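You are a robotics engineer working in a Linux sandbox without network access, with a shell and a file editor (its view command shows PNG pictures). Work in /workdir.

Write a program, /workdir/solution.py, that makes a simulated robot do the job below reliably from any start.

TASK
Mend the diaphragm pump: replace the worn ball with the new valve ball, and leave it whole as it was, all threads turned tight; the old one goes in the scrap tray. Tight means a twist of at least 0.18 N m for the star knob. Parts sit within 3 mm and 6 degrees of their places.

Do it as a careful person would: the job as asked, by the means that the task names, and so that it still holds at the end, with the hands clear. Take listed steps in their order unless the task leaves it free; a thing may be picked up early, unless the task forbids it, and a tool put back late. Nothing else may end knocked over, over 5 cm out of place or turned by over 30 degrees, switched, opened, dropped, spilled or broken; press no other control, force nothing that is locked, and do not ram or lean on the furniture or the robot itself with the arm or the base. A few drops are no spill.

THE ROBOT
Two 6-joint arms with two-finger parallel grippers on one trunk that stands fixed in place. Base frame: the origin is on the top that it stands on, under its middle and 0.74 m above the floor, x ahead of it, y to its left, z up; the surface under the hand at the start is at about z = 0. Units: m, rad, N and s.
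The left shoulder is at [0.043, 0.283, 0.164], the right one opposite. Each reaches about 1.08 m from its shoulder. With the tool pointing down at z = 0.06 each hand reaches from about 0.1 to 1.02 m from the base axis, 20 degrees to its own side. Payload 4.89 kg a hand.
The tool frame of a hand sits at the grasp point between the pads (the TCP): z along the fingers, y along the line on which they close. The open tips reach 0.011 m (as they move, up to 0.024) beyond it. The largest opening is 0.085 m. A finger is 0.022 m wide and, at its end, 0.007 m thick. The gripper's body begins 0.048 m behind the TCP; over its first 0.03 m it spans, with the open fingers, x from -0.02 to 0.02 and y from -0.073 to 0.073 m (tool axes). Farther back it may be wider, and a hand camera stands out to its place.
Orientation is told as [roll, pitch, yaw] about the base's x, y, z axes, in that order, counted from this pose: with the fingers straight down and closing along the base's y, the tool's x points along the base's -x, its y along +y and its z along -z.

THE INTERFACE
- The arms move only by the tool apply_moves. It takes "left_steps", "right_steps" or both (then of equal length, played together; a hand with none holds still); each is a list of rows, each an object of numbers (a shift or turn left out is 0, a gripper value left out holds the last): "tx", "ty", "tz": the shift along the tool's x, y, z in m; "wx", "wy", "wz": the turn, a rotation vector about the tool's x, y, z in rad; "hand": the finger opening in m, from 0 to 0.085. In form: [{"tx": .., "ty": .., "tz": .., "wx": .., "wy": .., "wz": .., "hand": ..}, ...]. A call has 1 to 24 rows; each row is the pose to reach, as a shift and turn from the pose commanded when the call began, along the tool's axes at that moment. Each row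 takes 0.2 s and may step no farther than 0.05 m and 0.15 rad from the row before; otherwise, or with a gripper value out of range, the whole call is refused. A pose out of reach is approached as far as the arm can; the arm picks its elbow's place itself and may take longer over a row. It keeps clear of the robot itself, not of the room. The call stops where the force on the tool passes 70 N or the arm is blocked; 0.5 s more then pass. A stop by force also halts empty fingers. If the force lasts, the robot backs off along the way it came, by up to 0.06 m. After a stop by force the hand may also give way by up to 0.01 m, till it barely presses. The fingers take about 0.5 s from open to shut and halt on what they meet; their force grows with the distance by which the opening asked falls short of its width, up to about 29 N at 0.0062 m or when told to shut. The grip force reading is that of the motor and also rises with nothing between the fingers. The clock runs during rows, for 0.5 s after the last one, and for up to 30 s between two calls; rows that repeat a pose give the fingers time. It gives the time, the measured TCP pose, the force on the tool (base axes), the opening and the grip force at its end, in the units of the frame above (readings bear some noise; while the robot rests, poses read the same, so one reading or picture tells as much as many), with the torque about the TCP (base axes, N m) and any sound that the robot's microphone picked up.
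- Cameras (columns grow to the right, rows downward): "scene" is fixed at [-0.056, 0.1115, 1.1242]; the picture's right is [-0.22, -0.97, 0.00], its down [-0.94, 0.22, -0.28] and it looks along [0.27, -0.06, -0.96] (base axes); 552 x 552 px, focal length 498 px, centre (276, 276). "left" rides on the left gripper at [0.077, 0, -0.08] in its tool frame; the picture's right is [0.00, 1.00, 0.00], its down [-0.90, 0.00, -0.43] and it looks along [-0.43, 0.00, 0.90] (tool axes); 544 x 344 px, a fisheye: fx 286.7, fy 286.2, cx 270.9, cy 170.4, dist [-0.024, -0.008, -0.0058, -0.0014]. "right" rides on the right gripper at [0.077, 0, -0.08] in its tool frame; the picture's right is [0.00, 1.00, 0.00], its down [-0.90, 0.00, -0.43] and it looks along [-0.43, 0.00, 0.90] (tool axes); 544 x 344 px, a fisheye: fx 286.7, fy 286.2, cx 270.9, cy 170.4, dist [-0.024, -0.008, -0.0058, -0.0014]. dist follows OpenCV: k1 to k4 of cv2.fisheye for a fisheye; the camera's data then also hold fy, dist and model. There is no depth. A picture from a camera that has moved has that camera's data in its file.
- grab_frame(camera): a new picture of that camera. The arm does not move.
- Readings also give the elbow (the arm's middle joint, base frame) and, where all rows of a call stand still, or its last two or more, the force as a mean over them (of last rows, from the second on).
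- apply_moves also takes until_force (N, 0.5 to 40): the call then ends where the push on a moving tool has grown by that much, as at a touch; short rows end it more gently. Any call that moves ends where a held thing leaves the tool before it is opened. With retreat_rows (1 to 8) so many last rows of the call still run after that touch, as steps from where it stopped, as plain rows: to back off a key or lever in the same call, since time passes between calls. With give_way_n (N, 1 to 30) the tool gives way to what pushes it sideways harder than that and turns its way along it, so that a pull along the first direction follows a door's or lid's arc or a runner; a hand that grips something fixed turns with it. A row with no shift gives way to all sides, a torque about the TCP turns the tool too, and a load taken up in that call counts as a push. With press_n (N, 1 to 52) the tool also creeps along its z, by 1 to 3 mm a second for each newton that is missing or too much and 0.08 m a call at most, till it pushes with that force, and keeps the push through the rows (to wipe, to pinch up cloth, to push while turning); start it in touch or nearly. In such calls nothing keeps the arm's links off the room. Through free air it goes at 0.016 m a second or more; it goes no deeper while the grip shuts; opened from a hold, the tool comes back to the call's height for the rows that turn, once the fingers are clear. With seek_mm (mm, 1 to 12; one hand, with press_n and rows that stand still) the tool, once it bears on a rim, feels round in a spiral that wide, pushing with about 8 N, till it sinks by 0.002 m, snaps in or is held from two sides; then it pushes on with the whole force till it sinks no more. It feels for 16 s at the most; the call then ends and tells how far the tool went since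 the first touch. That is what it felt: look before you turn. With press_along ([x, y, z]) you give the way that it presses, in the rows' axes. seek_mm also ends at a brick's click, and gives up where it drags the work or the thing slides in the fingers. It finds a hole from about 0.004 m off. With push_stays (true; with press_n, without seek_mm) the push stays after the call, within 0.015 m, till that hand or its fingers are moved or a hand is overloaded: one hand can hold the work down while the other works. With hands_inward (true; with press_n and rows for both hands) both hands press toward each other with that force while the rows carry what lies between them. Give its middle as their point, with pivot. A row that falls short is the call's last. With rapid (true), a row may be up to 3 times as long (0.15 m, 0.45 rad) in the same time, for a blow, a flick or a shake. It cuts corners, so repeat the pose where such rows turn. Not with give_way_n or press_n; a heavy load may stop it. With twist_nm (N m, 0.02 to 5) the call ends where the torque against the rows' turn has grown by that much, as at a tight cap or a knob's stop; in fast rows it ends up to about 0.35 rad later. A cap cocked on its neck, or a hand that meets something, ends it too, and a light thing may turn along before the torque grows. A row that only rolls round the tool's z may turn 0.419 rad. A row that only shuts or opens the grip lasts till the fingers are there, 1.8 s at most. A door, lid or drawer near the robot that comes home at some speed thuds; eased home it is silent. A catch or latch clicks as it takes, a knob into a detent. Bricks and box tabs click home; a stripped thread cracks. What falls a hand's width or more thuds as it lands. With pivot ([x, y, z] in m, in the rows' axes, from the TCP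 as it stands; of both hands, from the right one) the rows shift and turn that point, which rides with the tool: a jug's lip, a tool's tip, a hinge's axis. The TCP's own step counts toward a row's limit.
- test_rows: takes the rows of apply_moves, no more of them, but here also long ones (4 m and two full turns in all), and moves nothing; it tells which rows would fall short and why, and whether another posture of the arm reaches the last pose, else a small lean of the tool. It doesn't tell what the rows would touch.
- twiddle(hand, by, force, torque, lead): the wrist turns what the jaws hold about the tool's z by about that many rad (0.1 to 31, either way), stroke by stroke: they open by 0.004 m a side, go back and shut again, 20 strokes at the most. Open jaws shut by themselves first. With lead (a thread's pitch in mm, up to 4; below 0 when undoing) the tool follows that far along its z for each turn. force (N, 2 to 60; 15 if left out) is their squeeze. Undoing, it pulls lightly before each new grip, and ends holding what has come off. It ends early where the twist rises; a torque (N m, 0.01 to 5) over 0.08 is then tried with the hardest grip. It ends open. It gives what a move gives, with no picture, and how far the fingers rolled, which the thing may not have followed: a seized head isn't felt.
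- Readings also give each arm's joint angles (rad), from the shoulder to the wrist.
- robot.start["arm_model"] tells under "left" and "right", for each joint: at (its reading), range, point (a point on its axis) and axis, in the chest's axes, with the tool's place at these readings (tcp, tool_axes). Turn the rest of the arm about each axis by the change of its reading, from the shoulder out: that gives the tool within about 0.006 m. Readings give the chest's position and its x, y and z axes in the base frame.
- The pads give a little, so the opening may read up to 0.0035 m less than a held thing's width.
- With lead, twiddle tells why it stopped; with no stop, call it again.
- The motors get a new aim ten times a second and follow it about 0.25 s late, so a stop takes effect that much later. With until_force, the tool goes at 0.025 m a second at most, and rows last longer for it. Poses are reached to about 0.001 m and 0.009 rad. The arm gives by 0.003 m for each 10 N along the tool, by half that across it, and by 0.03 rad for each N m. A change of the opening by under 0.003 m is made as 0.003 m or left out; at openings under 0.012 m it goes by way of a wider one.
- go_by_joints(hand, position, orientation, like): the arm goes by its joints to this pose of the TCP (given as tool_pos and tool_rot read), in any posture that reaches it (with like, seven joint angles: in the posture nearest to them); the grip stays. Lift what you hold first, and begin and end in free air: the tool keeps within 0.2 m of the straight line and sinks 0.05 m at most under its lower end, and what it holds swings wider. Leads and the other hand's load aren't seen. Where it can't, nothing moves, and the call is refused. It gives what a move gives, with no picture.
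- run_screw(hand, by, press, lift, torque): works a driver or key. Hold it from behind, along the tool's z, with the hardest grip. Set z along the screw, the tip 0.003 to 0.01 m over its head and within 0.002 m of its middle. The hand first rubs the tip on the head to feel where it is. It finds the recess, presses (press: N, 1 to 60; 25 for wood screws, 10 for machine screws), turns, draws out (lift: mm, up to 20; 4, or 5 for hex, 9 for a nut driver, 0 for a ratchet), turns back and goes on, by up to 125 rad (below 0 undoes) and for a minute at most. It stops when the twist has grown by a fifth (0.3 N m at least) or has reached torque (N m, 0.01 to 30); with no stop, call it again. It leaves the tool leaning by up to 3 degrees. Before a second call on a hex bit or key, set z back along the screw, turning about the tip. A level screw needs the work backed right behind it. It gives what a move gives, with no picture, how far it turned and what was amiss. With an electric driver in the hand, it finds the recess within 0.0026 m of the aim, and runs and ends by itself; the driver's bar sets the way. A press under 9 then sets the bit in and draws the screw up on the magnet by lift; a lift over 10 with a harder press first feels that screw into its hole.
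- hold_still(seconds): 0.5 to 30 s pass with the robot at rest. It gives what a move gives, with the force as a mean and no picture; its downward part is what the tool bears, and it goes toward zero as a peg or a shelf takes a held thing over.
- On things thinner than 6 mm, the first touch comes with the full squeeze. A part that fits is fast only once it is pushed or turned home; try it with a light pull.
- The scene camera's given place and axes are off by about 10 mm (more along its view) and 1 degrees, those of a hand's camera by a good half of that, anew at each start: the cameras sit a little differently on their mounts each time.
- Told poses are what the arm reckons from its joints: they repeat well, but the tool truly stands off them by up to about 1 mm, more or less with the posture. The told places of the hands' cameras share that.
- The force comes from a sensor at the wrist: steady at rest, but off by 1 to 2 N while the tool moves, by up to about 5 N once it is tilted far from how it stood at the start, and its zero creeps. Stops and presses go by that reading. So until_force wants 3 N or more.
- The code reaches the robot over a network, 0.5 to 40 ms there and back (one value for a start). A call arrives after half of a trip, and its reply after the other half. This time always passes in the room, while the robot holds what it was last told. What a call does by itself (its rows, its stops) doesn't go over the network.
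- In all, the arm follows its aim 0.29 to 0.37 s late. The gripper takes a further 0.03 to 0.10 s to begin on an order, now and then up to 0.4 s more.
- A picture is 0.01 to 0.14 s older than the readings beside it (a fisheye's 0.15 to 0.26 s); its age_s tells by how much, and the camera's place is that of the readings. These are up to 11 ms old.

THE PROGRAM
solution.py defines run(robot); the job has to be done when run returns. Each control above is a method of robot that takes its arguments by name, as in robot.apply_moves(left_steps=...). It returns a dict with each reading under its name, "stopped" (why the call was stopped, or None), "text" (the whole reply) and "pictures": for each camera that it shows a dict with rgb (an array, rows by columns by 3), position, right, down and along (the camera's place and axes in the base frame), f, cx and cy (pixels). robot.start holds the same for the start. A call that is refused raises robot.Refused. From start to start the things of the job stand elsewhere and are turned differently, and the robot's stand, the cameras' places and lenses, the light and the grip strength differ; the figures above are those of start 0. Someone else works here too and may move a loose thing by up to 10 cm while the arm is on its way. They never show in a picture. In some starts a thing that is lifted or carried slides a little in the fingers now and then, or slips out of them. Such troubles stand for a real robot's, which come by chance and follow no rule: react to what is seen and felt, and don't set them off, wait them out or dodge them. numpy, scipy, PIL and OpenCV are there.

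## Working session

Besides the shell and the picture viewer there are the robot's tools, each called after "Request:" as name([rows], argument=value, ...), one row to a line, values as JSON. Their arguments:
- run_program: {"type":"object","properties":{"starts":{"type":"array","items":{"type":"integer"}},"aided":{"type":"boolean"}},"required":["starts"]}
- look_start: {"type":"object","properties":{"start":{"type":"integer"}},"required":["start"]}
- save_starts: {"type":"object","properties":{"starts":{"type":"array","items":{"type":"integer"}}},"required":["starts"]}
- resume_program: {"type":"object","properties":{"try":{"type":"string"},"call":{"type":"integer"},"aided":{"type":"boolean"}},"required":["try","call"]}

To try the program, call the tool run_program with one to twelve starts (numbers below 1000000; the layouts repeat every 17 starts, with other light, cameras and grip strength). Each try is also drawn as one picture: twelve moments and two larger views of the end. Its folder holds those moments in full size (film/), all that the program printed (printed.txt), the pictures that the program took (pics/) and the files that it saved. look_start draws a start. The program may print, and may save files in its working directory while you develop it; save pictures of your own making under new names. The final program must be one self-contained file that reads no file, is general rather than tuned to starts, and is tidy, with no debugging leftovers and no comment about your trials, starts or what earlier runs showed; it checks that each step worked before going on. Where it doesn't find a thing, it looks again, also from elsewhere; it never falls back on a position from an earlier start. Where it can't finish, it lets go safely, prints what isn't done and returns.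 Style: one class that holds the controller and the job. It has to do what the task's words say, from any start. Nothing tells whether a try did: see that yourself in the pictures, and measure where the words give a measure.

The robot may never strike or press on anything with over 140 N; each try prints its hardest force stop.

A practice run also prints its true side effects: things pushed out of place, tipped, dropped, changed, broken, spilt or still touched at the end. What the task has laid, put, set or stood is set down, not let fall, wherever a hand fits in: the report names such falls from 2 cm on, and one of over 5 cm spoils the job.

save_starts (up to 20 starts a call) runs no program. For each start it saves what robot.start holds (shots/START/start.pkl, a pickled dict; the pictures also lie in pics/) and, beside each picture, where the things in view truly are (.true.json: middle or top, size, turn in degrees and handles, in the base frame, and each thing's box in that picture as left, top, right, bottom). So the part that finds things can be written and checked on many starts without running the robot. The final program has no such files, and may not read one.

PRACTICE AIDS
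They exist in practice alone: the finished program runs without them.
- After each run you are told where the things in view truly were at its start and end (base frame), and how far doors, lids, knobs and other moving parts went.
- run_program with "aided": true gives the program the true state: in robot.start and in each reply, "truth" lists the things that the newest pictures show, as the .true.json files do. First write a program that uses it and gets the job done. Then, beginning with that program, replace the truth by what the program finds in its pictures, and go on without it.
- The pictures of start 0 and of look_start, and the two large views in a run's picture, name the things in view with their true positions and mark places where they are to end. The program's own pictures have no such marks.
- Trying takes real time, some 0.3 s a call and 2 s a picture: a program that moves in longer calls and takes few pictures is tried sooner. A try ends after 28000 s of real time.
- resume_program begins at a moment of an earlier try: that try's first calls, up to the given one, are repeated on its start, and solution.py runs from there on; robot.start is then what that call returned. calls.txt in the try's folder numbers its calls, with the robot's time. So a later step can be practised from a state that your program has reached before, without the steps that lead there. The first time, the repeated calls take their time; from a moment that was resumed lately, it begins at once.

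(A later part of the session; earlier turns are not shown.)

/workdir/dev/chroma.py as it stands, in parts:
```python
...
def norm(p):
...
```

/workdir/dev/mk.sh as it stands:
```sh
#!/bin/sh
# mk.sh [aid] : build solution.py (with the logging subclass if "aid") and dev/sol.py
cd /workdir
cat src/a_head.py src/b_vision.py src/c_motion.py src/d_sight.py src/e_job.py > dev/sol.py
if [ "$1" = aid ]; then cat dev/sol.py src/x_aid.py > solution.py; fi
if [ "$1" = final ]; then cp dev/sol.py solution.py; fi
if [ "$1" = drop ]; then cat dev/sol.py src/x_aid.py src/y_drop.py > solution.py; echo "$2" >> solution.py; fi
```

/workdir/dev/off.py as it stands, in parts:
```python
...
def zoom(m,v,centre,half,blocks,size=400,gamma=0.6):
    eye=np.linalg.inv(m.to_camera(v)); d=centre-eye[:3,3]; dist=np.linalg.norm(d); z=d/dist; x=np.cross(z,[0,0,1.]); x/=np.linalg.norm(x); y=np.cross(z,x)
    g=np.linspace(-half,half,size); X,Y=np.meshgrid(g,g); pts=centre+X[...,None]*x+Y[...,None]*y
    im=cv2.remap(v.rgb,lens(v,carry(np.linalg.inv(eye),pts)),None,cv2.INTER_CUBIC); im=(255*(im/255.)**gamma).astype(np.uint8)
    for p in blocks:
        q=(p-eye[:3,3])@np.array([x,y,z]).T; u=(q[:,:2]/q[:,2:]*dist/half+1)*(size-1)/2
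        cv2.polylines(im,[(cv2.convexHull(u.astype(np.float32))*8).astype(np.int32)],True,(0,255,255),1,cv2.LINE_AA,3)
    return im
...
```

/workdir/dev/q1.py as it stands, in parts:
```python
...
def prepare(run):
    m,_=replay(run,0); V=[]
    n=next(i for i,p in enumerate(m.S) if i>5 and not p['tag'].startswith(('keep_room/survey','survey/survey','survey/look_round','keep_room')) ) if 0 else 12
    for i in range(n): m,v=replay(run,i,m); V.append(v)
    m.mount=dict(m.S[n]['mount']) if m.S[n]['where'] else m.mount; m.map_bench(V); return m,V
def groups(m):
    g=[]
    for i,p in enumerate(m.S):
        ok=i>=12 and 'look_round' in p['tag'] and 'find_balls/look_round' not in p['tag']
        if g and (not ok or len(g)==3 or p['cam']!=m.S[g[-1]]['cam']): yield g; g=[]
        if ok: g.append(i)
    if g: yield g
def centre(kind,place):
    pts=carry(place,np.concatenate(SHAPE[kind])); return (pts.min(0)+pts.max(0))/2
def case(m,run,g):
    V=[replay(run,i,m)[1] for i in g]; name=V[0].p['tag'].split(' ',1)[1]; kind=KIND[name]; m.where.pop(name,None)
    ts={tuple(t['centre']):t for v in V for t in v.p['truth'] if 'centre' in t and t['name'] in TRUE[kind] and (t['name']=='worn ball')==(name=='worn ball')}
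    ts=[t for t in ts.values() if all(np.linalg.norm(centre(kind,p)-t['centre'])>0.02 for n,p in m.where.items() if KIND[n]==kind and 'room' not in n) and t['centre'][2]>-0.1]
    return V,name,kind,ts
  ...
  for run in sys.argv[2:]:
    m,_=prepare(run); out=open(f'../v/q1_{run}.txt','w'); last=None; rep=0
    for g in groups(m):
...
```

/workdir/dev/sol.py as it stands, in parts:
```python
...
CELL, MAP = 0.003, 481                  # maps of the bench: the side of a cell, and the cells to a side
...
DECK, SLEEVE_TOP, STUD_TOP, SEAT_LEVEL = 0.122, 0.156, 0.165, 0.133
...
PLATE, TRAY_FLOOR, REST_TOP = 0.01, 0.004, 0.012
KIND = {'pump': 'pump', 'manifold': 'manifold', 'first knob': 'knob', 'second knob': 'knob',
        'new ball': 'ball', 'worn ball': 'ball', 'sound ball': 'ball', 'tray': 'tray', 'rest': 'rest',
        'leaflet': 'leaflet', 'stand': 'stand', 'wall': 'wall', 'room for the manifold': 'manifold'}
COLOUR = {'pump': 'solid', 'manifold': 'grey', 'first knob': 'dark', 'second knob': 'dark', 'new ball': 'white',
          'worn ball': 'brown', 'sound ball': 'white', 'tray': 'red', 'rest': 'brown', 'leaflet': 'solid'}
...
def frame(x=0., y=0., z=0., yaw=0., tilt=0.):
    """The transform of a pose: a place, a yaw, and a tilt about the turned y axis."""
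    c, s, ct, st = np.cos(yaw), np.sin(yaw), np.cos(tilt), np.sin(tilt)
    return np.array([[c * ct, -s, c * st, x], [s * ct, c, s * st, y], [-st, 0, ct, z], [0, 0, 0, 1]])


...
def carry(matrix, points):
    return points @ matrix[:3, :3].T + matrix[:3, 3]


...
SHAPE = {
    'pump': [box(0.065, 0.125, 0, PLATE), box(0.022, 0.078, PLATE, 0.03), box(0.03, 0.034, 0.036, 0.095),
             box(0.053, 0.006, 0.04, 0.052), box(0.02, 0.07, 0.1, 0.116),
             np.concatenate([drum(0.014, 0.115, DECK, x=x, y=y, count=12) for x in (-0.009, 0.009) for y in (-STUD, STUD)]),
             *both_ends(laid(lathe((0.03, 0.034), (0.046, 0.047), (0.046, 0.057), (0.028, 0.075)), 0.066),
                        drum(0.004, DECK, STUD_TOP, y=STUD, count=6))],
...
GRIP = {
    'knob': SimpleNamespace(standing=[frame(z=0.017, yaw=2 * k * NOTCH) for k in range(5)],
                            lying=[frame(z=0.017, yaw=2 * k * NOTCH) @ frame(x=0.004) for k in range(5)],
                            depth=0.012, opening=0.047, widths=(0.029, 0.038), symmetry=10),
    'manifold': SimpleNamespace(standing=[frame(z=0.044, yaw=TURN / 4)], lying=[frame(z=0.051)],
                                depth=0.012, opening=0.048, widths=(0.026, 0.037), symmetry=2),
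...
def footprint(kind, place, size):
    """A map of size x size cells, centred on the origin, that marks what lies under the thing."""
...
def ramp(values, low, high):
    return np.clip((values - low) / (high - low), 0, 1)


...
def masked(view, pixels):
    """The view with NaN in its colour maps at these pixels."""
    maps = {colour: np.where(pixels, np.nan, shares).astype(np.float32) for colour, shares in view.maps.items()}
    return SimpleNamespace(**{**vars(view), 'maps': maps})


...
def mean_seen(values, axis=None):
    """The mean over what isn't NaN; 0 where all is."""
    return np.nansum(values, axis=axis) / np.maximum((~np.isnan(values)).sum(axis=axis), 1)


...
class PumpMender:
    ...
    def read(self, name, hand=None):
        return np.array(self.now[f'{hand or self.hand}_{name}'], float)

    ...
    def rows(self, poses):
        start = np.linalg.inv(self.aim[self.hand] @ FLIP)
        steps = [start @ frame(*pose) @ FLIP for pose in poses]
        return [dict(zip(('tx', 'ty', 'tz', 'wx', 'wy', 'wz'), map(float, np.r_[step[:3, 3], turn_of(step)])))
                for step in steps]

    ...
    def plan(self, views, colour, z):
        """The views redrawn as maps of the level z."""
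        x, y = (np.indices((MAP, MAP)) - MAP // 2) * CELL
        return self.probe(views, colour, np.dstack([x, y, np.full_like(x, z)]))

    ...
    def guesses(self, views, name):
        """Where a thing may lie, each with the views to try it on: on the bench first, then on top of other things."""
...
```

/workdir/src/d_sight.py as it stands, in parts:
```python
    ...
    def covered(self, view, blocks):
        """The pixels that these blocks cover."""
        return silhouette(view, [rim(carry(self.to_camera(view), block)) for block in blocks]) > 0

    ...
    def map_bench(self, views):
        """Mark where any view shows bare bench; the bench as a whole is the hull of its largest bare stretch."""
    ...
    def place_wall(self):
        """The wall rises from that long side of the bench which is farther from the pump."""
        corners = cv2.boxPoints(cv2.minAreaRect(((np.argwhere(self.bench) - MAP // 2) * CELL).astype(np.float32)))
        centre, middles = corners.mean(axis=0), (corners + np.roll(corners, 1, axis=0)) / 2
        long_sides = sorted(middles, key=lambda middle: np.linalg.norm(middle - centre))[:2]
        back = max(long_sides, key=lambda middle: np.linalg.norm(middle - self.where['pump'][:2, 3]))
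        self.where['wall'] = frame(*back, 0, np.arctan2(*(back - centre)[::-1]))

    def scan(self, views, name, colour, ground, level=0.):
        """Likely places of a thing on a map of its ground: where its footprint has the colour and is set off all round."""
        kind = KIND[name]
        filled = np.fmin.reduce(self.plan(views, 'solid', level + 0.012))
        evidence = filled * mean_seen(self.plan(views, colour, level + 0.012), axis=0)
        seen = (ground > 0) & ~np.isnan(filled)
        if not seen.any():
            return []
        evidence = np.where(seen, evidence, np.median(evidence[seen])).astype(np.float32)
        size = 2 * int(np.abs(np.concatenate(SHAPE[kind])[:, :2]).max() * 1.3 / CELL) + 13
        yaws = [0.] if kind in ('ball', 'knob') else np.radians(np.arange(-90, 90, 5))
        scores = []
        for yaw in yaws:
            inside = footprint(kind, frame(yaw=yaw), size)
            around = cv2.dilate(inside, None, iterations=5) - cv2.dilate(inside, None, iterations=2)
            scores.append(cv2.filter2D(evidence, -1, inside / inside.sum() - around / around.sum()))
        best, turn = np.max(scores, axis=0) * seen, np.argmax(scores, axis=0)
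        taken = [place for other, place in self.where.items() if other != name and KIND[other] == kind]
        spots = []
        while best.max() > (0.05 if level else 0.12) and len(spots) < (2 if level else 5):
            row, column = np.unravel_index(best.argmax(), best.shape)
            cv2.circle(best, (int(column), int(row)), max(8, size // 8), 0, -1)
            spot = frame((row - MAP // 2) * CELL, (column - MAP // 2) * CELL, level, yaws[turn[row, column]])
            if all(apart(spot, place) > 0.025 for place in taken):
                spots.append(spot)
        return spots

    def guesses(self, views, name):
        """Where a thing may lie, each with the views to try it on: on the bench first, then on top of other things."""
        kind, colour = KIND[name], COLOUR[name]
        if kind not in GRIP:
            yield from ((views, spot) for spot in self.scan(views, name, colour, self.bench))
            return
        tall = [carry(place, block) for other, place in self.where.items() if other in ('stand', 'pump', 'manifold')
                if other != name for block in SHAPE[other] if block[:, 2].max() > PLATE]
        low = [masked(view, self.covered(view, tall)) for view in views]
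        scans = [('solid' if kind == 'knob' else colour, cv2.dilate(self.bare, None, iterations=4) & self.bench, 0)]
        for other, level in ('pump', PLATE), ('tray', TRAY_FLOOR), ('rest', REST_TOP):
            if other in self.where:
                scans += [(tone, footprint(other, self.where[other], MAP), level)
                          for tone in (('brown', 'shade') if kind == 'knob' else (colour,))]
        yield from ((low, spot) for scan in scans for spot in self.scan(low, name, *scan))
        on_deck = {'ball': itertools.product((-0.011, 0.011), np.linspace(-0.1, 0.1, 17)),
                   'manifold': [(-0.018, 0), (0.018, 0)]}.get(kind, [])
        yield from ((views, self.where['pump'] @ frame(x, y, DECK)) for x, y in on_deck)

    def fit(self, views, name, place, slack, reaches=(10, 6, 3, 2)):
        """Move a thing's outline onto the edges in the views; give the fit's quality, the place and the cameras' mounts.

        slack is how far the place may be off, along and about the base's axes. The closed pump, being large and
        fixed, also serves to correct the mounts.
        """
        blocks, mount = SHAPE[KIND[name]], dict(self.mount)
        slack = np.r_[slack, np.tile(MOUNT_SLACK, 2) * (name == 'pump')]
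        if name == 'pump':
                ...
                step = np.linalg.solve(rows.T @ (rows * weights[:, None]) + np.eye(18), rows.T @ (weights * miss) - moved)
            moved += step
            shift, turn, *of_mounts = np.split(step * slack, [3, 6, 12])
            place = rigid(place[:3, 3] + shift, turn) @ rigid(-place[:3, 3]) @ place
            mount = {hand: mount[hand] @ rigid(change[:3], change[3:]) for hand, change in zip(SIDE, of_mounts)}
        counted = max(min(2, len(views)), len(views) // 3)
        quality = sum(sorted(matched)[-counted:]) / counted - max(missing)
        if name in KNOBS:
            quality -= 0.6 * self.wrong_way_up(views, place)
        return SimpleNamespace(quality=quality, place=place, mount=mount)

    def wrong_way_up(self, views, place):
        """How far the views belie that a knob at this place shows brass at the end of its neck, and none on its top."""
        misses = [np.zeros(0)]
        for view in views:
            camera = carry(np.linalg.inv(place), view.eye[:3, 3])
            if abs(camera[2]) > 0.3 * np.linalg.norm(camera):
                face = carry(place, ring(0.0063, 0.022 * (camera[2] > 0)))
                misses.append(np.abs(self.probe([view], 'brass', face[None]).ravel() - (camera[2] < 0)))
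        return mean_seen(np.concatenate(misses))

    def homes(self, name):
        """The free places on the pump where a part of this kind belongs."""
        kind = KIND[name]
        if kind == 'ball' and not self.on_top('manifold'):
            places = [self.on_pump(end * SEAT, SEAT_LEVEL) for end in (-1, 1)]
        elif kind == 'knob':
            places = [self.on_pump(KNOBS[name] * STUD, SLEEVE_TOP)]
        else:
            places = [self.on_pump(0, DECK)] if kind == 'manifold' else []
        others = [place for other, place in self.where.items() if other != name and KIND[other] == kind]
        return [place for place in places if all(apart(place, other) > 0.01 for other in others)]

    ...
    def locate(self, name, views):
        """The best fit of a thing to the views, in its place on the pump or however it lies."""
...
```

```bash
cd /workdir/dev; cat > q2.py <<'EOF'
"""why a case is missed: guesses and their distance to the truth"""
from q1 import *
for arg in sys.argv[1:]:
    run,i=arg.split(':'); run=run.replace('_','_start'); m,_=prepare(run); g=[g for g in groups(m) if g[0]==int(i)][0]
    V,name,kind,ts=case(m,run,g); mid=np.mean([v.eye[:2,3] for v in V],axis=0)
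    t=min(ts,key=lambda t:np.linalg.norm(t['centre'][:2]-mid)); c=np.array(t['centre'])
    d=[round(float(np.linalg.norm(s[:2,3]-c[:2])),3) for _,s in m.guesses(V,name)]
    cell=np.round(c[:2]/CELL).astype(int)+MAP//2
    print(arg,name,g,'true',c,t.get('tilt'),'bare',m.bare[tuple(cell)],'bench',m.bench[tuple(cell)],'n',len(d),'nearest guess',min(d),d.index(min(d)),{k:np.round(p[:3,3],2).tolist() for k,p in m.where.items() if 'knob' in k}, V[0].p['tag'])
    ims=[zoom(m,v,c,0.06,[],size=200) for v in V]+[np.zeros((200,200,3),np.uint8)]*(3-len(V))
    globals().setdefault('rows',[]).append(np.hstack(ims))
rows+= [rows[0]*0]*(len(rows)%2)
cv2.imwrite('../v/q2.png',np.vstack([np.hstack(rows[i:i+2]) for i in range(0,len(rows),2)])[...,::-1])
EOF
python3 q2.py 018_19:35 018_24:81 018_21:74 018_24:14 018_31:43 017_11:42 018_32:60 018_29:14 018_21:35 018_32:14
```

```text
018_19:35 first knob [35, 36, 37] true [0.259 0.134 0.014] 56 bare 1 bench 1 n 14 nearest guess 0.092 5 {'second knob': [0.41, 0.02, 0.01]} search/look_round/look first knob
018_24:81 first knob [81, 82, 83] true [0.263 0.194 0.014] 56 bare 1 bench 1 n 14 nearest guess 0.107 5 {'second knob': [0.24, -0.03, 0.01]} search/look_round/look first knob
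018_21:74 second knob [74, 75, 76] true [ 0.283 -0.044  0.013] 56 bare 1 bench 1 n 13 nearest guess 0.121 5 {} search/look_round/look second knob
018_24:14 first knob [14, 15, 16] true [0.224 0.2   0.011] 0 bare 1 bench 1 n 15 nearest guess 0.078 5 {'second knob': [0.17, -0.05, 0.15]} search/look_round/look first knob
018_31:43 first knob [43, 44, 45] true [0.197 0.117 0.011] 180 bare 1 bench 1 n 15 nearest guess 0.059 14 {'second knob': [0.03, -0.1, 0.01]} search/look_round/look first knob
017_11:42 first knob [42, 43, 44] true [ 0.294 -0.096  0.014] 56 bare 1 bench 1 n 15 nearest guess 0.143 6 {'second knob': [0.0, -0.14, 0.0]} search/search/look_round first knob
018_32:60 second knob [60, 61, 62] true [-0.065 -0.129  0.011] 180 bare 1 bench 1 n 13 nearest guess 0.201 6 {} search/look_round/look second knob
018_29:14 first knob [14, 15, 16] true [0.28  0.268 0.011] 180 bare 1 bench 1 n 14 nearest guess 0.165 5 {'second knob': [0.17, -0.05, 0.15]} search/look_round/look first knob
018_21:35 first knob [35, 36, 37] true [0.125 0.263 0.014] 56 bare 1 bench 1 n 15 nearest guess 0.116 5 {'second knob': [0.17, -0.05, 0.16]} search/look_round/look first knob
018_32:14 first knob [14, 15, 16] true [0.045 0.055 0.011] 180 bare 1 bench 1 n 15 nearest guess 0.094 5 {'second knob': [0.13, -0.15, 0.15]} search/look_round/look first knob
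```

```bash
cd /workdir/dev; cat > q3.py <<'EOF'
from q1 import *
out=[]
for arg in sys.argv[1:]:
    run,i=arg.split(':'); run=run.replace('_','_start'); m,_=prepare(run); g=[g for g in groups(m) if g[0]==int(i)][0]
    V,name,kind,ts=case(m,run,g); mid=np.mean([v.eye[:2,3] for v in V],axis=0)
    t=min(ts,key=lambda t:np.linalg.norm(t['centre'][:2]-mid)); c=np.array(t['centre'])
    G=list(m.guesses(V,name)); low=G[0][0]
    P=m.plan(low,'solid',0.012); ev=np.fmin.reduce(P)*mean_seen(P,axis=0)
    cell=np.round(c[:2]/CELL).astype(int)+MAP//2
    print(arg,'at knob',[np.round(p[tuple(cell)],2) for p in P],[np.round(s[:2,3],2).tolist() for _,s in G[:5]])
    im=np.where(np.isnan(ev)[...,None],[0,0,90],np.nan_to_num(ev)[...,None]*255).astype(np.uint8); im[...,1][(cv2.dilate(m.bare,None,iterations=4)&m.bench)==0]//=2
    for _,s in G[:5]: cv2.circle(im,tuple((np.round(s[1::-1,3]/CELL).astype(int)+MAP//2).tolist()),8,(255,0,0),1)
    cv2.circle(im,tuple(cell[::-1].tolist()),10,(0,255,0),1); out.append(im[::-1,::-1])
cv2.imwrite('../v/q3.png',np.hstack(out)[...,::-1])
EOF
python3 q3.py 018_19:35 018_24:14 018_32:60
```

```text
018_19:35 at knob [np.float32(1.0), np.float32(1.0), np.float32(1.0)] [[0.29, -0.29], [0.22, -0.29], [0.15, -0.14], [0.29, -0.15], [0.26, -0.29]]
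018_24:14 at knob [np.float32(1.0), np.float32(1.0), np.float32(1.0)] [[0.04, -0.31], [0.15, -0.13], [0.29, -0.14], [0.29, -0.28], [0.22, -0.29]]
018_32:60 at knob [np.float32(1.0), np.float32(0.65), np.float32(1.0)] [[0.06, 0.29], [0.2, -0.72], [0.14, -0.16], [0.01, 0.14], [0.08, 0.16]]
```

View /workdir/v/q3.png

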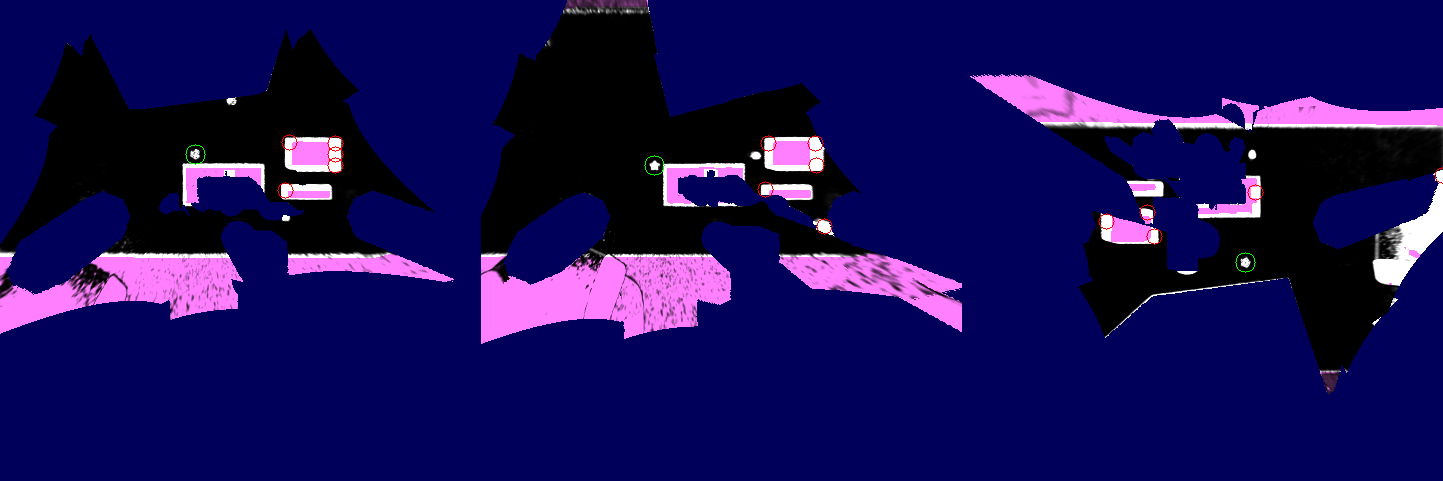

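View /workdir/v/q2.png

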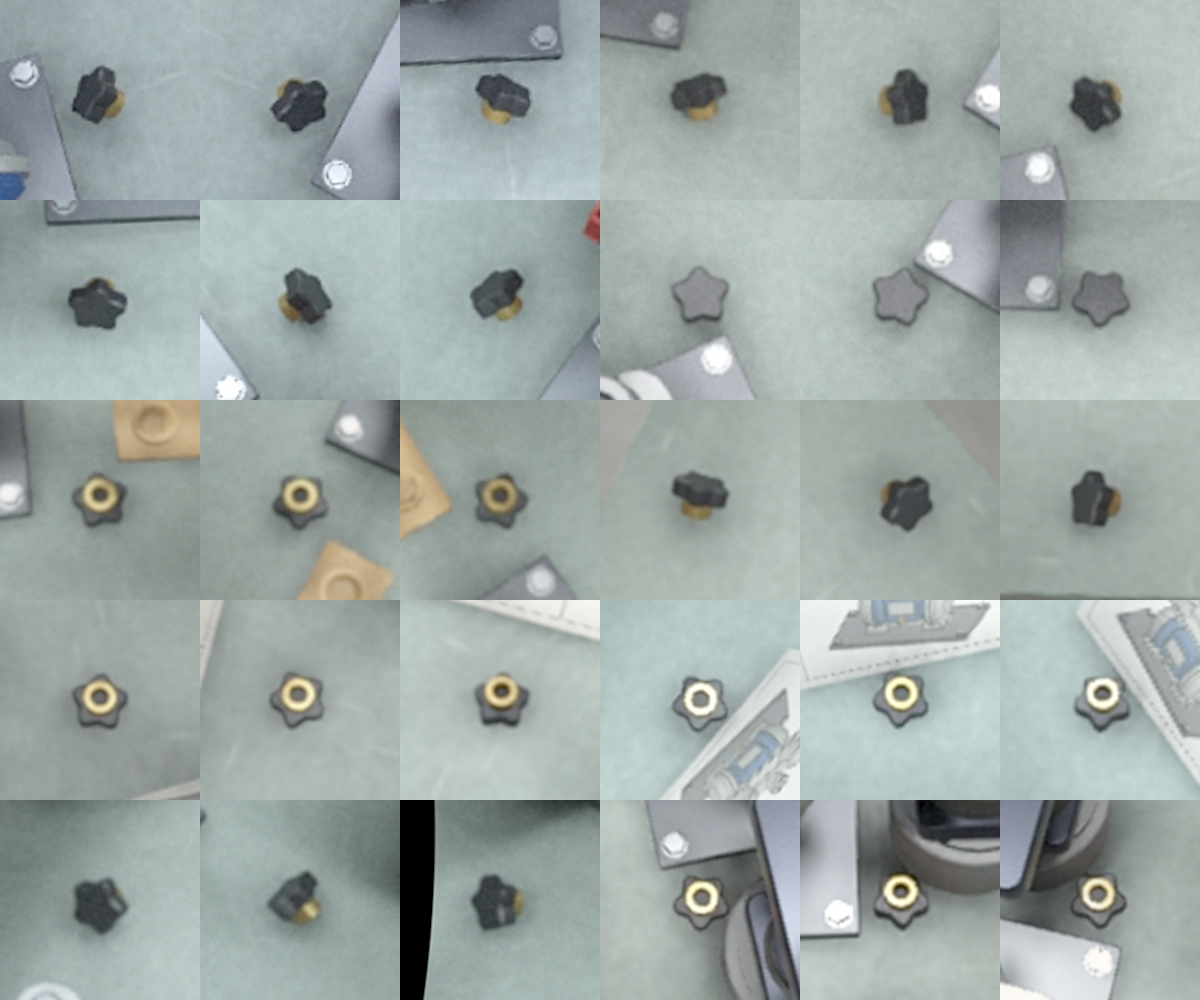

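```bash
cd /workdir; python3 - <<'EOF'
import re
p='src/d_sight.py'; s=open(p).read()
a=s.index('    def wrong_way_up('); b=s.index('    def homes(')
s=s[:a]+'''    def miscoloured(self, views, place):
        """How far the views belie that a knob at this place shows a brass neck and a black star."""
        on_neck, on_star = [], []
        for view in views:
            blocks = [carry(place, block) for block in SHAPE['knob']]
            neck, star = self.covered(view, blocks[:1]), self.covered(view, blocks[1:])
            from_above = carry(np.linalg.inv(place), view.eye[:3, 3])[2] > 0
            on_neck.append(1 - view.maps['brass'][neck & ~(star & from_above)])
            on_star.append(np.maximum(view.maps['brass'], view.maps['red'])[star & (from_above | ~neck)])
        on_neck, on_star = np.concatenate(on_neck), np.concatenate(on_star)
        neck_shows = min(1, 8 * len(on_neck) / max(len(on_star), 1))
        return neck_shows * ramp(mean_seen(on_neck), 0.4, 1) + ramp(mean_seen(on_star), 0.15, 0.7)

'''+s[b:]
s=s.replace("quality -= 0.6 * self.wrong_way_up(views, place)","quality -= 0.5 * self.miscoloured(views, place)")
s=s.replace("""        scans = [('solid' if kind == 'knob' else colour, cv2.dilate(self.bare, None, iterations=4) & self.bench, 0)]
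""","""        ground = cv2.morphologyEx(self.bare, cv2.MORPH_DILATE if kind == 'ball' else cv2.MORPH_CLOSE, None, iterations=5)
        scans = [(colour if kind == 'ball' else 'solid', ground & self.bench, 0)]
""")
open(p,'w').write(s)
EOF
dev/mk.sh; cd dev; cat > q4.py <<'EOF'
"""like q1, but only cases with the part within 0.2 m (or every 4th other), no repeats of the same spot"""
from q1 import *
for run in sys.argv[2:]:
    m,_=prepare(run); out=open(f'../v/q1_{run}.txt','w'); done=set(); k=0
    for g in groups(m):
        if len(g)<2: continue
        tag=m.S[g[0]]['tag'].split(' ',1)[1]
        if not tag or sys.argv[1] not in ('all',KIND[tag]): continue
        V,name,kind,ts=case(m,run,g)
        mid=np.mean([v.eye[:2,3] for v in V],axis=0)
        t=min(ts,key=lambda t:np.linalg.norm(t['centre'][:2]-mid),default=None)
        dist=np.linalg.norm(t['centre'][:2]-mid) if t else 9
        key=(tuple(np.round(np.array(t['centre'])/0.01)) if t else 0,dist<0.13)
        k+=1
        if dist>0.2 and k%8 or dist<=0.2 and key in done: continue
        if dist<=0.2: done.add(key)
        t0=time.time(); f=m.locate(name,V); dt=time.time()-t0
        if f.place is not None and ts: t=min(ts,key=lambda u:np.linalg.norm(u['centre']-centre(kind,f.place))>0.015 and 1+(u is not t))
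        e=np.linalg.norm(t['centre']-centre(kind,f.place))*1000 if t and f.place is not None else 999
        tilt=np.degrees(np.arccos(np.clip(f.place[2,2],-1,1))) if f.place is not None else -1
        r=lambda a:','.join('%.0f'%(100*x) for x in a)
        print('HIT' if e<15 else 'miss' if t else 'none','%.2f'%f.quality,run[1:].replace('_start','_')+':%d'%g[0],kind[0],'e%.0f'%e,'%.0f/%s'%(tilt,t and t.get('tilt')),'d%.2f'%dist,
              t and r(t['centre']),'' if f.place is None or e<15 else r(f.place[:3,3]),file=out,flush=True)
EOF
cat > q4.sh <<'EOF'
#!/bin/sh
k=$1; shift; cd /workdir/dev; rm -f ../v/q1_*.txt
echo "$@" | tr ' ' '\n' | OMP_NUM_THREADS=1 OPENBLAS_NUM_THREADS=1 xargs -P2 -n1 python3 q4.py $k 2>&1 | tail -20; cat ../v/q1_*.txt | sort > ../v/q1.all
EOF
chmod +x q4.sh; time ./q4.sh knob $(ls ../runs | grep -E '^01[78]'); awk '!($1=="HIT" && $2>0.85)' ../v/q1.all; grep -c HIT ../v/q1.all
```

```text
    m,_=prepare(run); out=open(f'../v/q1_{run}.txt','w'); done=set(); k=0
        ~~~~~~~^^^^^
  File "/workdir/dev/q1.py", line 7, in prepare
    for i in range(n): m,v=replay(run,i,m); V.append(v)
                           ~~~~~~^^^^^^^^^
  File "/workdir/dev/off.py", line 74, in replay
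    p=m.S[i]; m.where={k:v.copy() for k,v in p['where'].items()}; m.mount=dict(p['mount'])
      ~~~^^^
IndexError: list index out of range
Traceback (most recent call last):
  File "/workdir/dev/q4.py", line 4, in <module>
    m,_=prepare(run); out=open(f'../v/q1_{run}.txt','w'); done=set(); k=0
        ~~~~~~~^^^^^
  File "/workdir/dev/q1.py", line 7, in prepare
    for i in range(n): m,v=replay(run,i,m); V.append(v)
                           ~~~~~~^^^^^^^^^
  File "/workdir/dev/off.py", line 74, in replay
    p=m.S[i]; m.where={k:v.copy() for k,v in p['where'].items()}; m.mount=dict(p['mount'])
      ~~~^^^
IndexError: list index out of range
HIT 0.32 18_21:125 k e6 58/152 d0.34 12,-2,3 
HIT 0.42 18_21:96 k e3 58/56 d0.18 12,26,1 
HIT 0.45 18_21:74 k e4 58/56 d0.01 12,26,1 
HIT 0.47 18_21:81 k e2 90/152 d0.11 12,-2,3 
HIT 0.49 18_29:58 k e2 180/180 d0.20 28,27,1 
HIT 0.57 18_19:28 k e5 0/49 d0.01 42,2,1 
HIT 0.63 18_32:23 k e2 180/180 d0.13 4,6,1 
HIT 0.76 18_24:23 k e5 58/56 d0.01 25,-2,1 
HIT 0.77 18_18:28 k e6 53/49 d0.09 28,-42,1 
HIT 0.79 18_25:17 k e4 176/180 d0.04 -6,10,1 
HIT 0.83 18_20:32 k e3 180/180 d0.07 11,4,2 
HIT 0.84 17_1:15 k e2 90/90 d0.08 -4,-9,2 
HIT 0.85 18_24:28 k e1 180/180 d0.06 21,25,1 
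HIT 0.85 18_31:64 k e1 180/180 d0.44 20,12,1 
HIT 0.85 18_32:14 k e1 180/180 d0.05 4,6,1 
miss 0.00 17_1:36 k e999 -1/90 d0.73 -4,-9,2 
miss 0.10 18_21:47 k e362 54/56 d0.80 12,26,1 19,-8,1
miss 0.14 18_29:35 k e537 58/180 d0.37 28,27,1 -6,70,1
miss 0.20 17_1:82 k e198 58/90 d0.43 -4,-9,2 0,-28,1
miss 0.25 18_20:22 k e171 0/56 d0.12 4,-27,1 18,-16,0
miss 0.25 18_31:26 k e184 58/56 d0.05 2,-10,1 13,6,2
miss 0.30 18_21:26 k e537 58/56 d0.12 12,26,1 56,60,1
miss 0.31 17_1:106 k e249 90/90 d0.37 -4,-9,2 15,8,2
miss 0.32 18_20:41 k e616 58/180 d0.26 11,4,2 22,65,1
miss 0.36 18_20:17 k e309 90/56 d0.16 17,32,1 15,1,2
miss 0.36 18_24:116 k e837 58/180 d0.60 34,-2,1 -6,73,1
miss 0.36 18_24:58 k e487 58/56 d0.01 26,19,1 60,56,1
miss 0.37 18_28:19 k e520 58/180 d0.08 0,-21,1 11,-73,1
miss 0.54 17_1:18 k e245 90/90 d0.15 -4,-9,2 15,9,2
miss 0.62 17_9:13 k e168 90/56 d0.04 3,15,1 15,1,2
none 0.22 17_9:59 k e999 58/None d9.00 None 12,-3,2
none 0.25 17_9:35 k e999 58/None d9.00 None 17,17,1
none 0.27 17_9:84 k e999 58/None d9.00 None 31,62,1
48
real	5m36.498s
user	10m25.352s
sys	0m14.487s
```

```bash
cd /workdir/dev; python3 q2.py 018_20:22 018_31:26 018_21:26 018_20:17 018_24:58 018_28:19 017_9:13 018_19:28 018_21:74 018_32:23 | cut -c1-170;  python3 q3.py 018_20:22 018_31:26 018_24:58 | cut -c1-220; python3 -c "
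import cv2,numpy as np
a=cv2.imread('../v/q2.png'); b=cv2.imread('../v/q3.png'); b=cv2.resize(b,(1200,400)); cv2.imwrite('../v/q2.png',np.vstack([a,b]))"
```

```text
018_20:22 second knob [22, 23, 24] true [ 0.045 -0.266  0.013] 56 bare 1 bench 1 n 13 nearest guess 0.151 5 {'first knob': [0.16, 0.32, 0.01]} search/look_round/look seco
018_31:26 second knob [26, 27, 28] true [ 0.016 -0.096  0.014] 56 bare 1 bench 1 n 13 nearest guess 0.132 5 {'first knob': [0.33, 0.26, 0.0]} search/look_round/look secon
018_21:26 first knob [26, 27, 28] true [0.125 0.263 0.014] 56 bare 1 bench 1 n 13 nearest guess 0.119 5 {'second knob': [0.17, -0.05, 0.16]} search/look_round/look first 
018_20:17 first knob [17, 18, 19] true [0.17  0.32  0.013] 56 bare 1 bench 1 n 15 nearest guess 0.098 12 {'second knob': [0.14, -0.15, 0.15]} search/look_round/look first
018_24:58 first knob [58, 59, 60] true [0.263 0.193 0.014] 56 bare 1 bench 1 n 14 nearest guess 0.107 5 {'second knob': [0.24, -0.03, 0.01]} search/look_round/look first 
018_28:19 second knob [19, 20, 21] true [ 0.001 -0.213  0.011] 180 bare 1 bench 1 n 15 nearest guess 0.149 5 {'first knob': [0.03, 0.06, 0.0]} search/look_round/look seco
017_9:13 first knob [13, 14, 15] true [0.033 0.146 0.014] 56 bare 1 bench 1 n 15 nearest guess 0.164 5 {'second knob': [0.17, -0.05, 0.16]} search/search/look_round first
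018_19:28 second knob [28, 29, 30] true [0.419 0.024 0.014] 49 bare 1 bench 1 n 13 nearest guess 0.003 1 {'first knob': [0.54, 0.58, 0.02]} search/look_round/look second 
018_21:74 second knob [74, 75, 76] true [ 0.283 -0.044  0.013] 56 bare 1 bench 1 n 13 nearest guess 0.111 0 {} search/look_round/look second knob
018_32:23 first knob [23, 24, 25] true [0.045 0.055 0.011] 180 bare 1 bench 1 n 15 nearest guess 0.001 2 {'second knob': [0.13, -0.15, 0.15]} search/look_round/look first
018_20:22 at knob [np.float32(1.0), np.float32(1.0), np.float32(0.98)] [[0.18, -0.16], [-0.27, -0.48], [0.08, 0.29], [0.28, -0.05], [-0.3, -0.5]]
018_31:26 at knob [np.float32(1.0), np.float32(1.0), np.float32(0.71)] [[-0.28, -0.49], [0.07, 0.3], [0.01, 0.3], [0.29, -0.05], [0.04, 0.3]]
018_24:58 at knob [np.float32(1.0), np.float32(1.0), np.float32(1.0)] [[0.29, -0.29], [0.22, -0.29], [0.26, -0.29], [0.59, 0.55], [0.26, -0.1]]
```

View /workdir/v/q2.png

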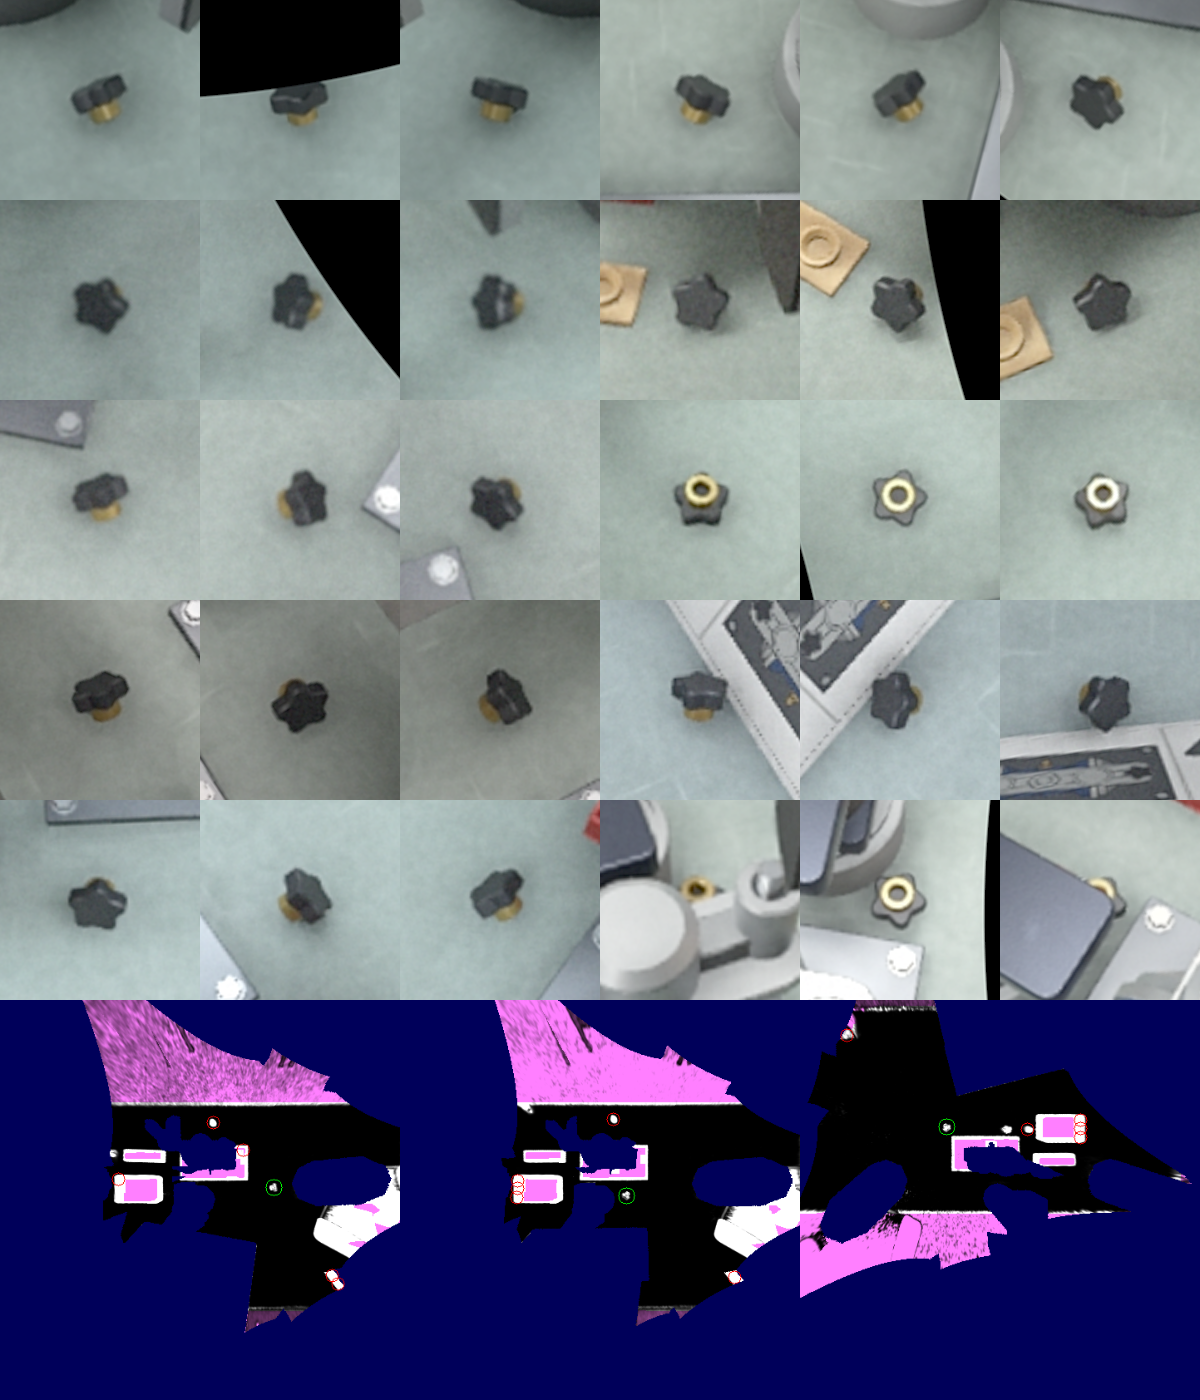

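```bash
cd /workdir; python3 - <<'EOF'
p='src/d_sight.py'; s=open(p).read()
a=s.index('    def guesses('); b=s.index('    def fit(')
s=s[:a]+'''    def past(self, views, names):
        """The views without what these things' upright parts cover of them."""
        blocks = [carry(self.where[name], block) for name in names if name in self.where
                  for block in SHAPE[KIND[name]] if block[:, 2].max() > PLATE]
        return [masked(view, self.covered(view, blocks)) for view in views]

    def guesses(self, views, name):
        """Where a thing may lie, each with the views to try it on: on the bench first, then on top of other things."""
        kind, colour = KIND[name], COLOUR[name]
        if kind not in GRIP:
            yield from ((views, spot) for spot in self.scan(views, name, colour, self.bench))
            return
        low = self.past(views, {'stand', 'pump', 'manifold'} - {name})
        ground = cv2.morphologyEx(self.bare, cv2.MORPH_DILATE if kind == 'ball' else cv2.MORPH_CLOSE, None, iterations=5)
        spots = self.scan(self.past(low, ['tray']), name, colour if kind == 'ball' else 'solid', ground & self.bench)
        for other, level in ('pump', PLATE), ('tray', TRAY_FLOOR), ('rest', REST_TOP):
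            for tone in (('brown', 'shade') if kind == 'knob' else (colour,)) * (other in self.where):
                spots += self.scan(low, name, tone, footprint(other, self.where[other], MAP), level)
        yield from ((low, spot) for spot in spots)
        on_deck = {'ball': itertools.product((-0.011, 0.011), np.linspace(-0.1, 0.1, 17)),
                   'manifold': [(-0.018, 0), (0.018, 0)]}.get(kind, [])
        yield from ((views, self.where['pump'] @ frame(x, y, DECK)) for x, y in on_deck)

'''+s[b:]
s=s.replace("""np.arctan2(*(back - centre)[::-1]))
""","""np.arctan2(*(back - centre)[::-1]))
        self.bench &= 1 - footprint('wall', self.where['wall'], MAP)
""")
s=s.replace("len(spots) < (2 if level else 5)","len(spots) < (2 if level else 6)")
open(p,'w').write(s)
p='dev/q1.py'; s=open(p).read()
s=s.replace("m.map_bench(V); return m,V","m.map_bench(V); m.place_wall(); return m,V")
open(p,'w').write(s)
EOF
dev/mk.sh; cd dev; time ./q4.sh knob $(ls ../runs | grep -E '^01[78]' | grep -v -E '018_start(17|26)'); awk '!($1=="HIT" && $2>0.85)' ../v/q1.all; grep -c HIT ../v/q1.all
```

```text
HIT 0.32 18_21:125 k e6 58/152 d0.34 12,-2,3 
HIT 0.42 18_21:96 k e3 58/56 d0.18 12,26,1 
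HIT 0.47 18_21:81 k e2 90/152 d0.11 12,-2,3 
HIT 0.49 18_29:58 k e2 180/180 d0.20 28,27,1 
HIT 0.57 18_19:28 k e5 0/49 d0.01 42,2,1 
HIT 0.63 18_32:23 k e2 180/180 d0.13 4,6,1 
HIT 0.76 18_24:23 k e5 58/56 d0.01 25,-2,1 
HIT 0.77 18_18:28 k e6 53/49 d0.09 28,-42,1 
HIT 0.79 18_25:17 k e4 176/180 d0.04 -6,10,1 
HIT 0.80 18_20:17 k e4 58/56 d0.16 17,32,1 
HIT 0.83 18_20:32 k e3 180/180 d0.07 11,4,2 
HIT 0.84 17_1:15 k e2 90/90 d0.08 -4,-9,2 
HIT 0.84 17_9:13 k e3 58/56 d0.04 3,15,1 
HIT 0.84 18_21:74 k e4 58/56 d0.01 28,-4,1 
HIT 0.85 18_24:28 k e1 180/180 d0.06 21,25,1 
HIT 0.85 18_31:64 k e1 180/180 d0.44 20,12,1 
HIT 0.85 18_32:14 k e1 180/180 d0.05 4,6,1 
miss 0.14 18_29:35 k e537 58/180 d0.37 28,27,1 -6,70,1
miss 0.20 17_1:82 k e198 58/90 d0.43 -4,-9,2 0,-28,1
miss 0.23 17_1:36 k e593 58/90 d0.73 -4,-9,2 13,-66,1
miss 0.30 18_21:26 k e537 58/56 d0.12 12,26,1 56,60,1
miss 0.31 17_1:106 k e249 90/90 d0.37 -4,-9,2 15,8,2
miss 0.32 18_20:41 k e616 58/180 d0.26 11,4,2 22,65,1
miss 0.34 18_21:47 k e345 90/56 d0.80 12,26,1 15,-7,1
miss 0.36 18_24:116 k e837 58/180 d0.60 34,-2,1 -6,73,1
miss 0.54 17_1:18 k e245 90/90 d0.15 -4,-9,2 15,9,2
none 0.24 17_9:59 k e999 58/None d9.00 None 15,-67,1
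none 0.25 17_9:35 k e999 58/None d9.00 None 17,17,1
none 0.27 17_9:84 k e999 58/None d9.00 None 31,62,1
54
real	5m36.792s
user	10m31.100s
sys	0m19.451s
```

```bash
cd /workdir/dev; time ./q4.sh all $(ls ../runs | grep -E '^019'); awk '!($1=="HIT" && $2>0.85)' ../v/q1.all; grep -c HIT ../v/q1.all; ./q4.sh manifold $(ls ../runs | grep -E '^017'); cat ../v/q1.all
```

```text
HIT 0.45 19_44:18 m e12 90/90 d0.02 34,10,2 
HIT 0.50 19_42:27 b e1 0/42 d0.11 -6,-2,1 
HIT 0.55 19_48:18 m e9 102/113 d0.05 5,-6,2 
HIT 0.56 19_45:18 m e12 90/90 d0.08 -6,-20,2 
HIT 0.59 19_37:36 b e1 0/41 d0.00 12,-6,14 
HIT 0.59 19_39:24 m e2 0/0 d0.00 26,6,3 
HIT 0.62 19_40:18 m e4 90/90 d0.00 39,5,2 
HIT 0.63 19_50:18 m e1 0/0 d0.00 25,18,3 
HIT 0.65 19_34:18 m e1 0/0 d0.00 27,6,3 
HIT 0.65 19_37:18 m e0 0/0 d0.00 -7,-15,3 
HIT 0.70 19_36:18 m e2 0/0 d0.00 42,6,3 
HIT 0.70 19_39:39 b e1 0/35 d0.00 18,6,14 
HIT 0.73 19_35:18 m e5 50/58 d0.00 32,-23,3 
HIT 0.78 19_50:36 b e1 0/30 d0.00 18,4,14 
HIT 0.83 19_34:36 b e3 0/0 d0.00 24,-13,1 
HIT 0.84 19_39:12 b e2 0/0 d0.19 4,10,1 
HIT 0.84 19_50:26 b e1 0/30 d0.16 20,-38,1 
miss 1.00 19_37:31 b e154 0/24 d0.00 22,-3,1 13,0,13
miss 1.00 19_45:37 b e323 0/25 d0.08 4,18,2 13,-10,13
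none 0.15 19_42:94 b e999 0/None d9.00 None 15,6,1
none 0.22 19_42:119 b e999 0/None d9.00 None 35,36,1
none 0.52 19_42:46 b e999 0/None d9.00 None 8,-16,1
none 1.00 19_42:70 b e999 0/None d9.00 None 13,0,13
38
HIT 0.45 17_7:39 m e4 90/90 d0.18 31,18,2 
HIT 0.55 17_7:36 m e4 90/90 d0.05 31,18,2 
HIT 0.66 17_7:21 m e3 90/90 d0.04 27,13,2 
HIT 0.68 17_7:50 m e0 0/0 d0.01 32,-6,3 
HIT 1.00 17_1:56 m e1 0/0 d0.00 16,5,15 
HIT 1.00 17_7:17 m e0 0/0 d0.00 16,5,15 
real	0m51.897s
user	1m31.864s
sys	0m6.129s
```

```bash
cd /workdir/dev; cat > q5.py <<'EOF'
from q1 import *
rows=[]
for arg in sys.argv[1:]:
    run,i=arg.split(':'); run=run.replace('_','_start'); m,_=prepare(run); g=[g for g in groups(m) if g[0]==int(i)][0]
    V,name,kind,ts=case(m,run,g); f=m.locate(name,V); c=f.place[:3,3]
    print(arg,name,{k:np.round(p[:3,3],2).tolist() for k,p in m.where.items() if 'ball' in k}, [(t['name'],t['centre']) for t in V[0].p['truth'] if 'ball' in t['name'] and 'centre' in t])
    ims=[zoom(m,v,c,0.05 if kind=='ball' else 0.14,[carry(f.place,b) for b in SHAPE[kind]]*(kind!='ball'),size=250 if kind=='ball' else 400) for v in V]; ims+=[ims[0]*0]*(3-len(V))
    rows.append(np.hstack(ims))
cv2.imwrite('../v/q2.png',np.vstack(rows)[...,::-1])
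EOF
python3 q5.py 019_37:31 019_45:37 019_42:70
```

```text
019_37:31 new ball {'sound ball': [0.13, -0.1, 0.13], 'worn ball': [0.04, 0.18, 0.02]} [('valve ball', [0.135, -0.1, 0.133]), ('valve ball', [0.225, -0.031, 0.013]), ('worn ball', [0.035, 0.183, 0.017]), ('ball rest', [0.16, 0.205, 0.006])]
019_45:37 sound ball {'new ball': [0.28, 0.1, 0.01]} [('valve ball', [0.036, 0.185, 0.017]), ('valve ball', [0.278, 0.101, 0.013]), ('worn ball', [3.863, 0.178, -0.727]), ('ball rest', [0.16, 0.205, 0.006])]
019_42:70 new ball {'sound ball': [0.13, -0.1, 0.13], 'worn ball': [-0.06, -0.02, 0.01]} [('valve ball', [0.135, -0.1, 0.133]), ('worn ball', [-0.057, -0.024, 0.013])]
```

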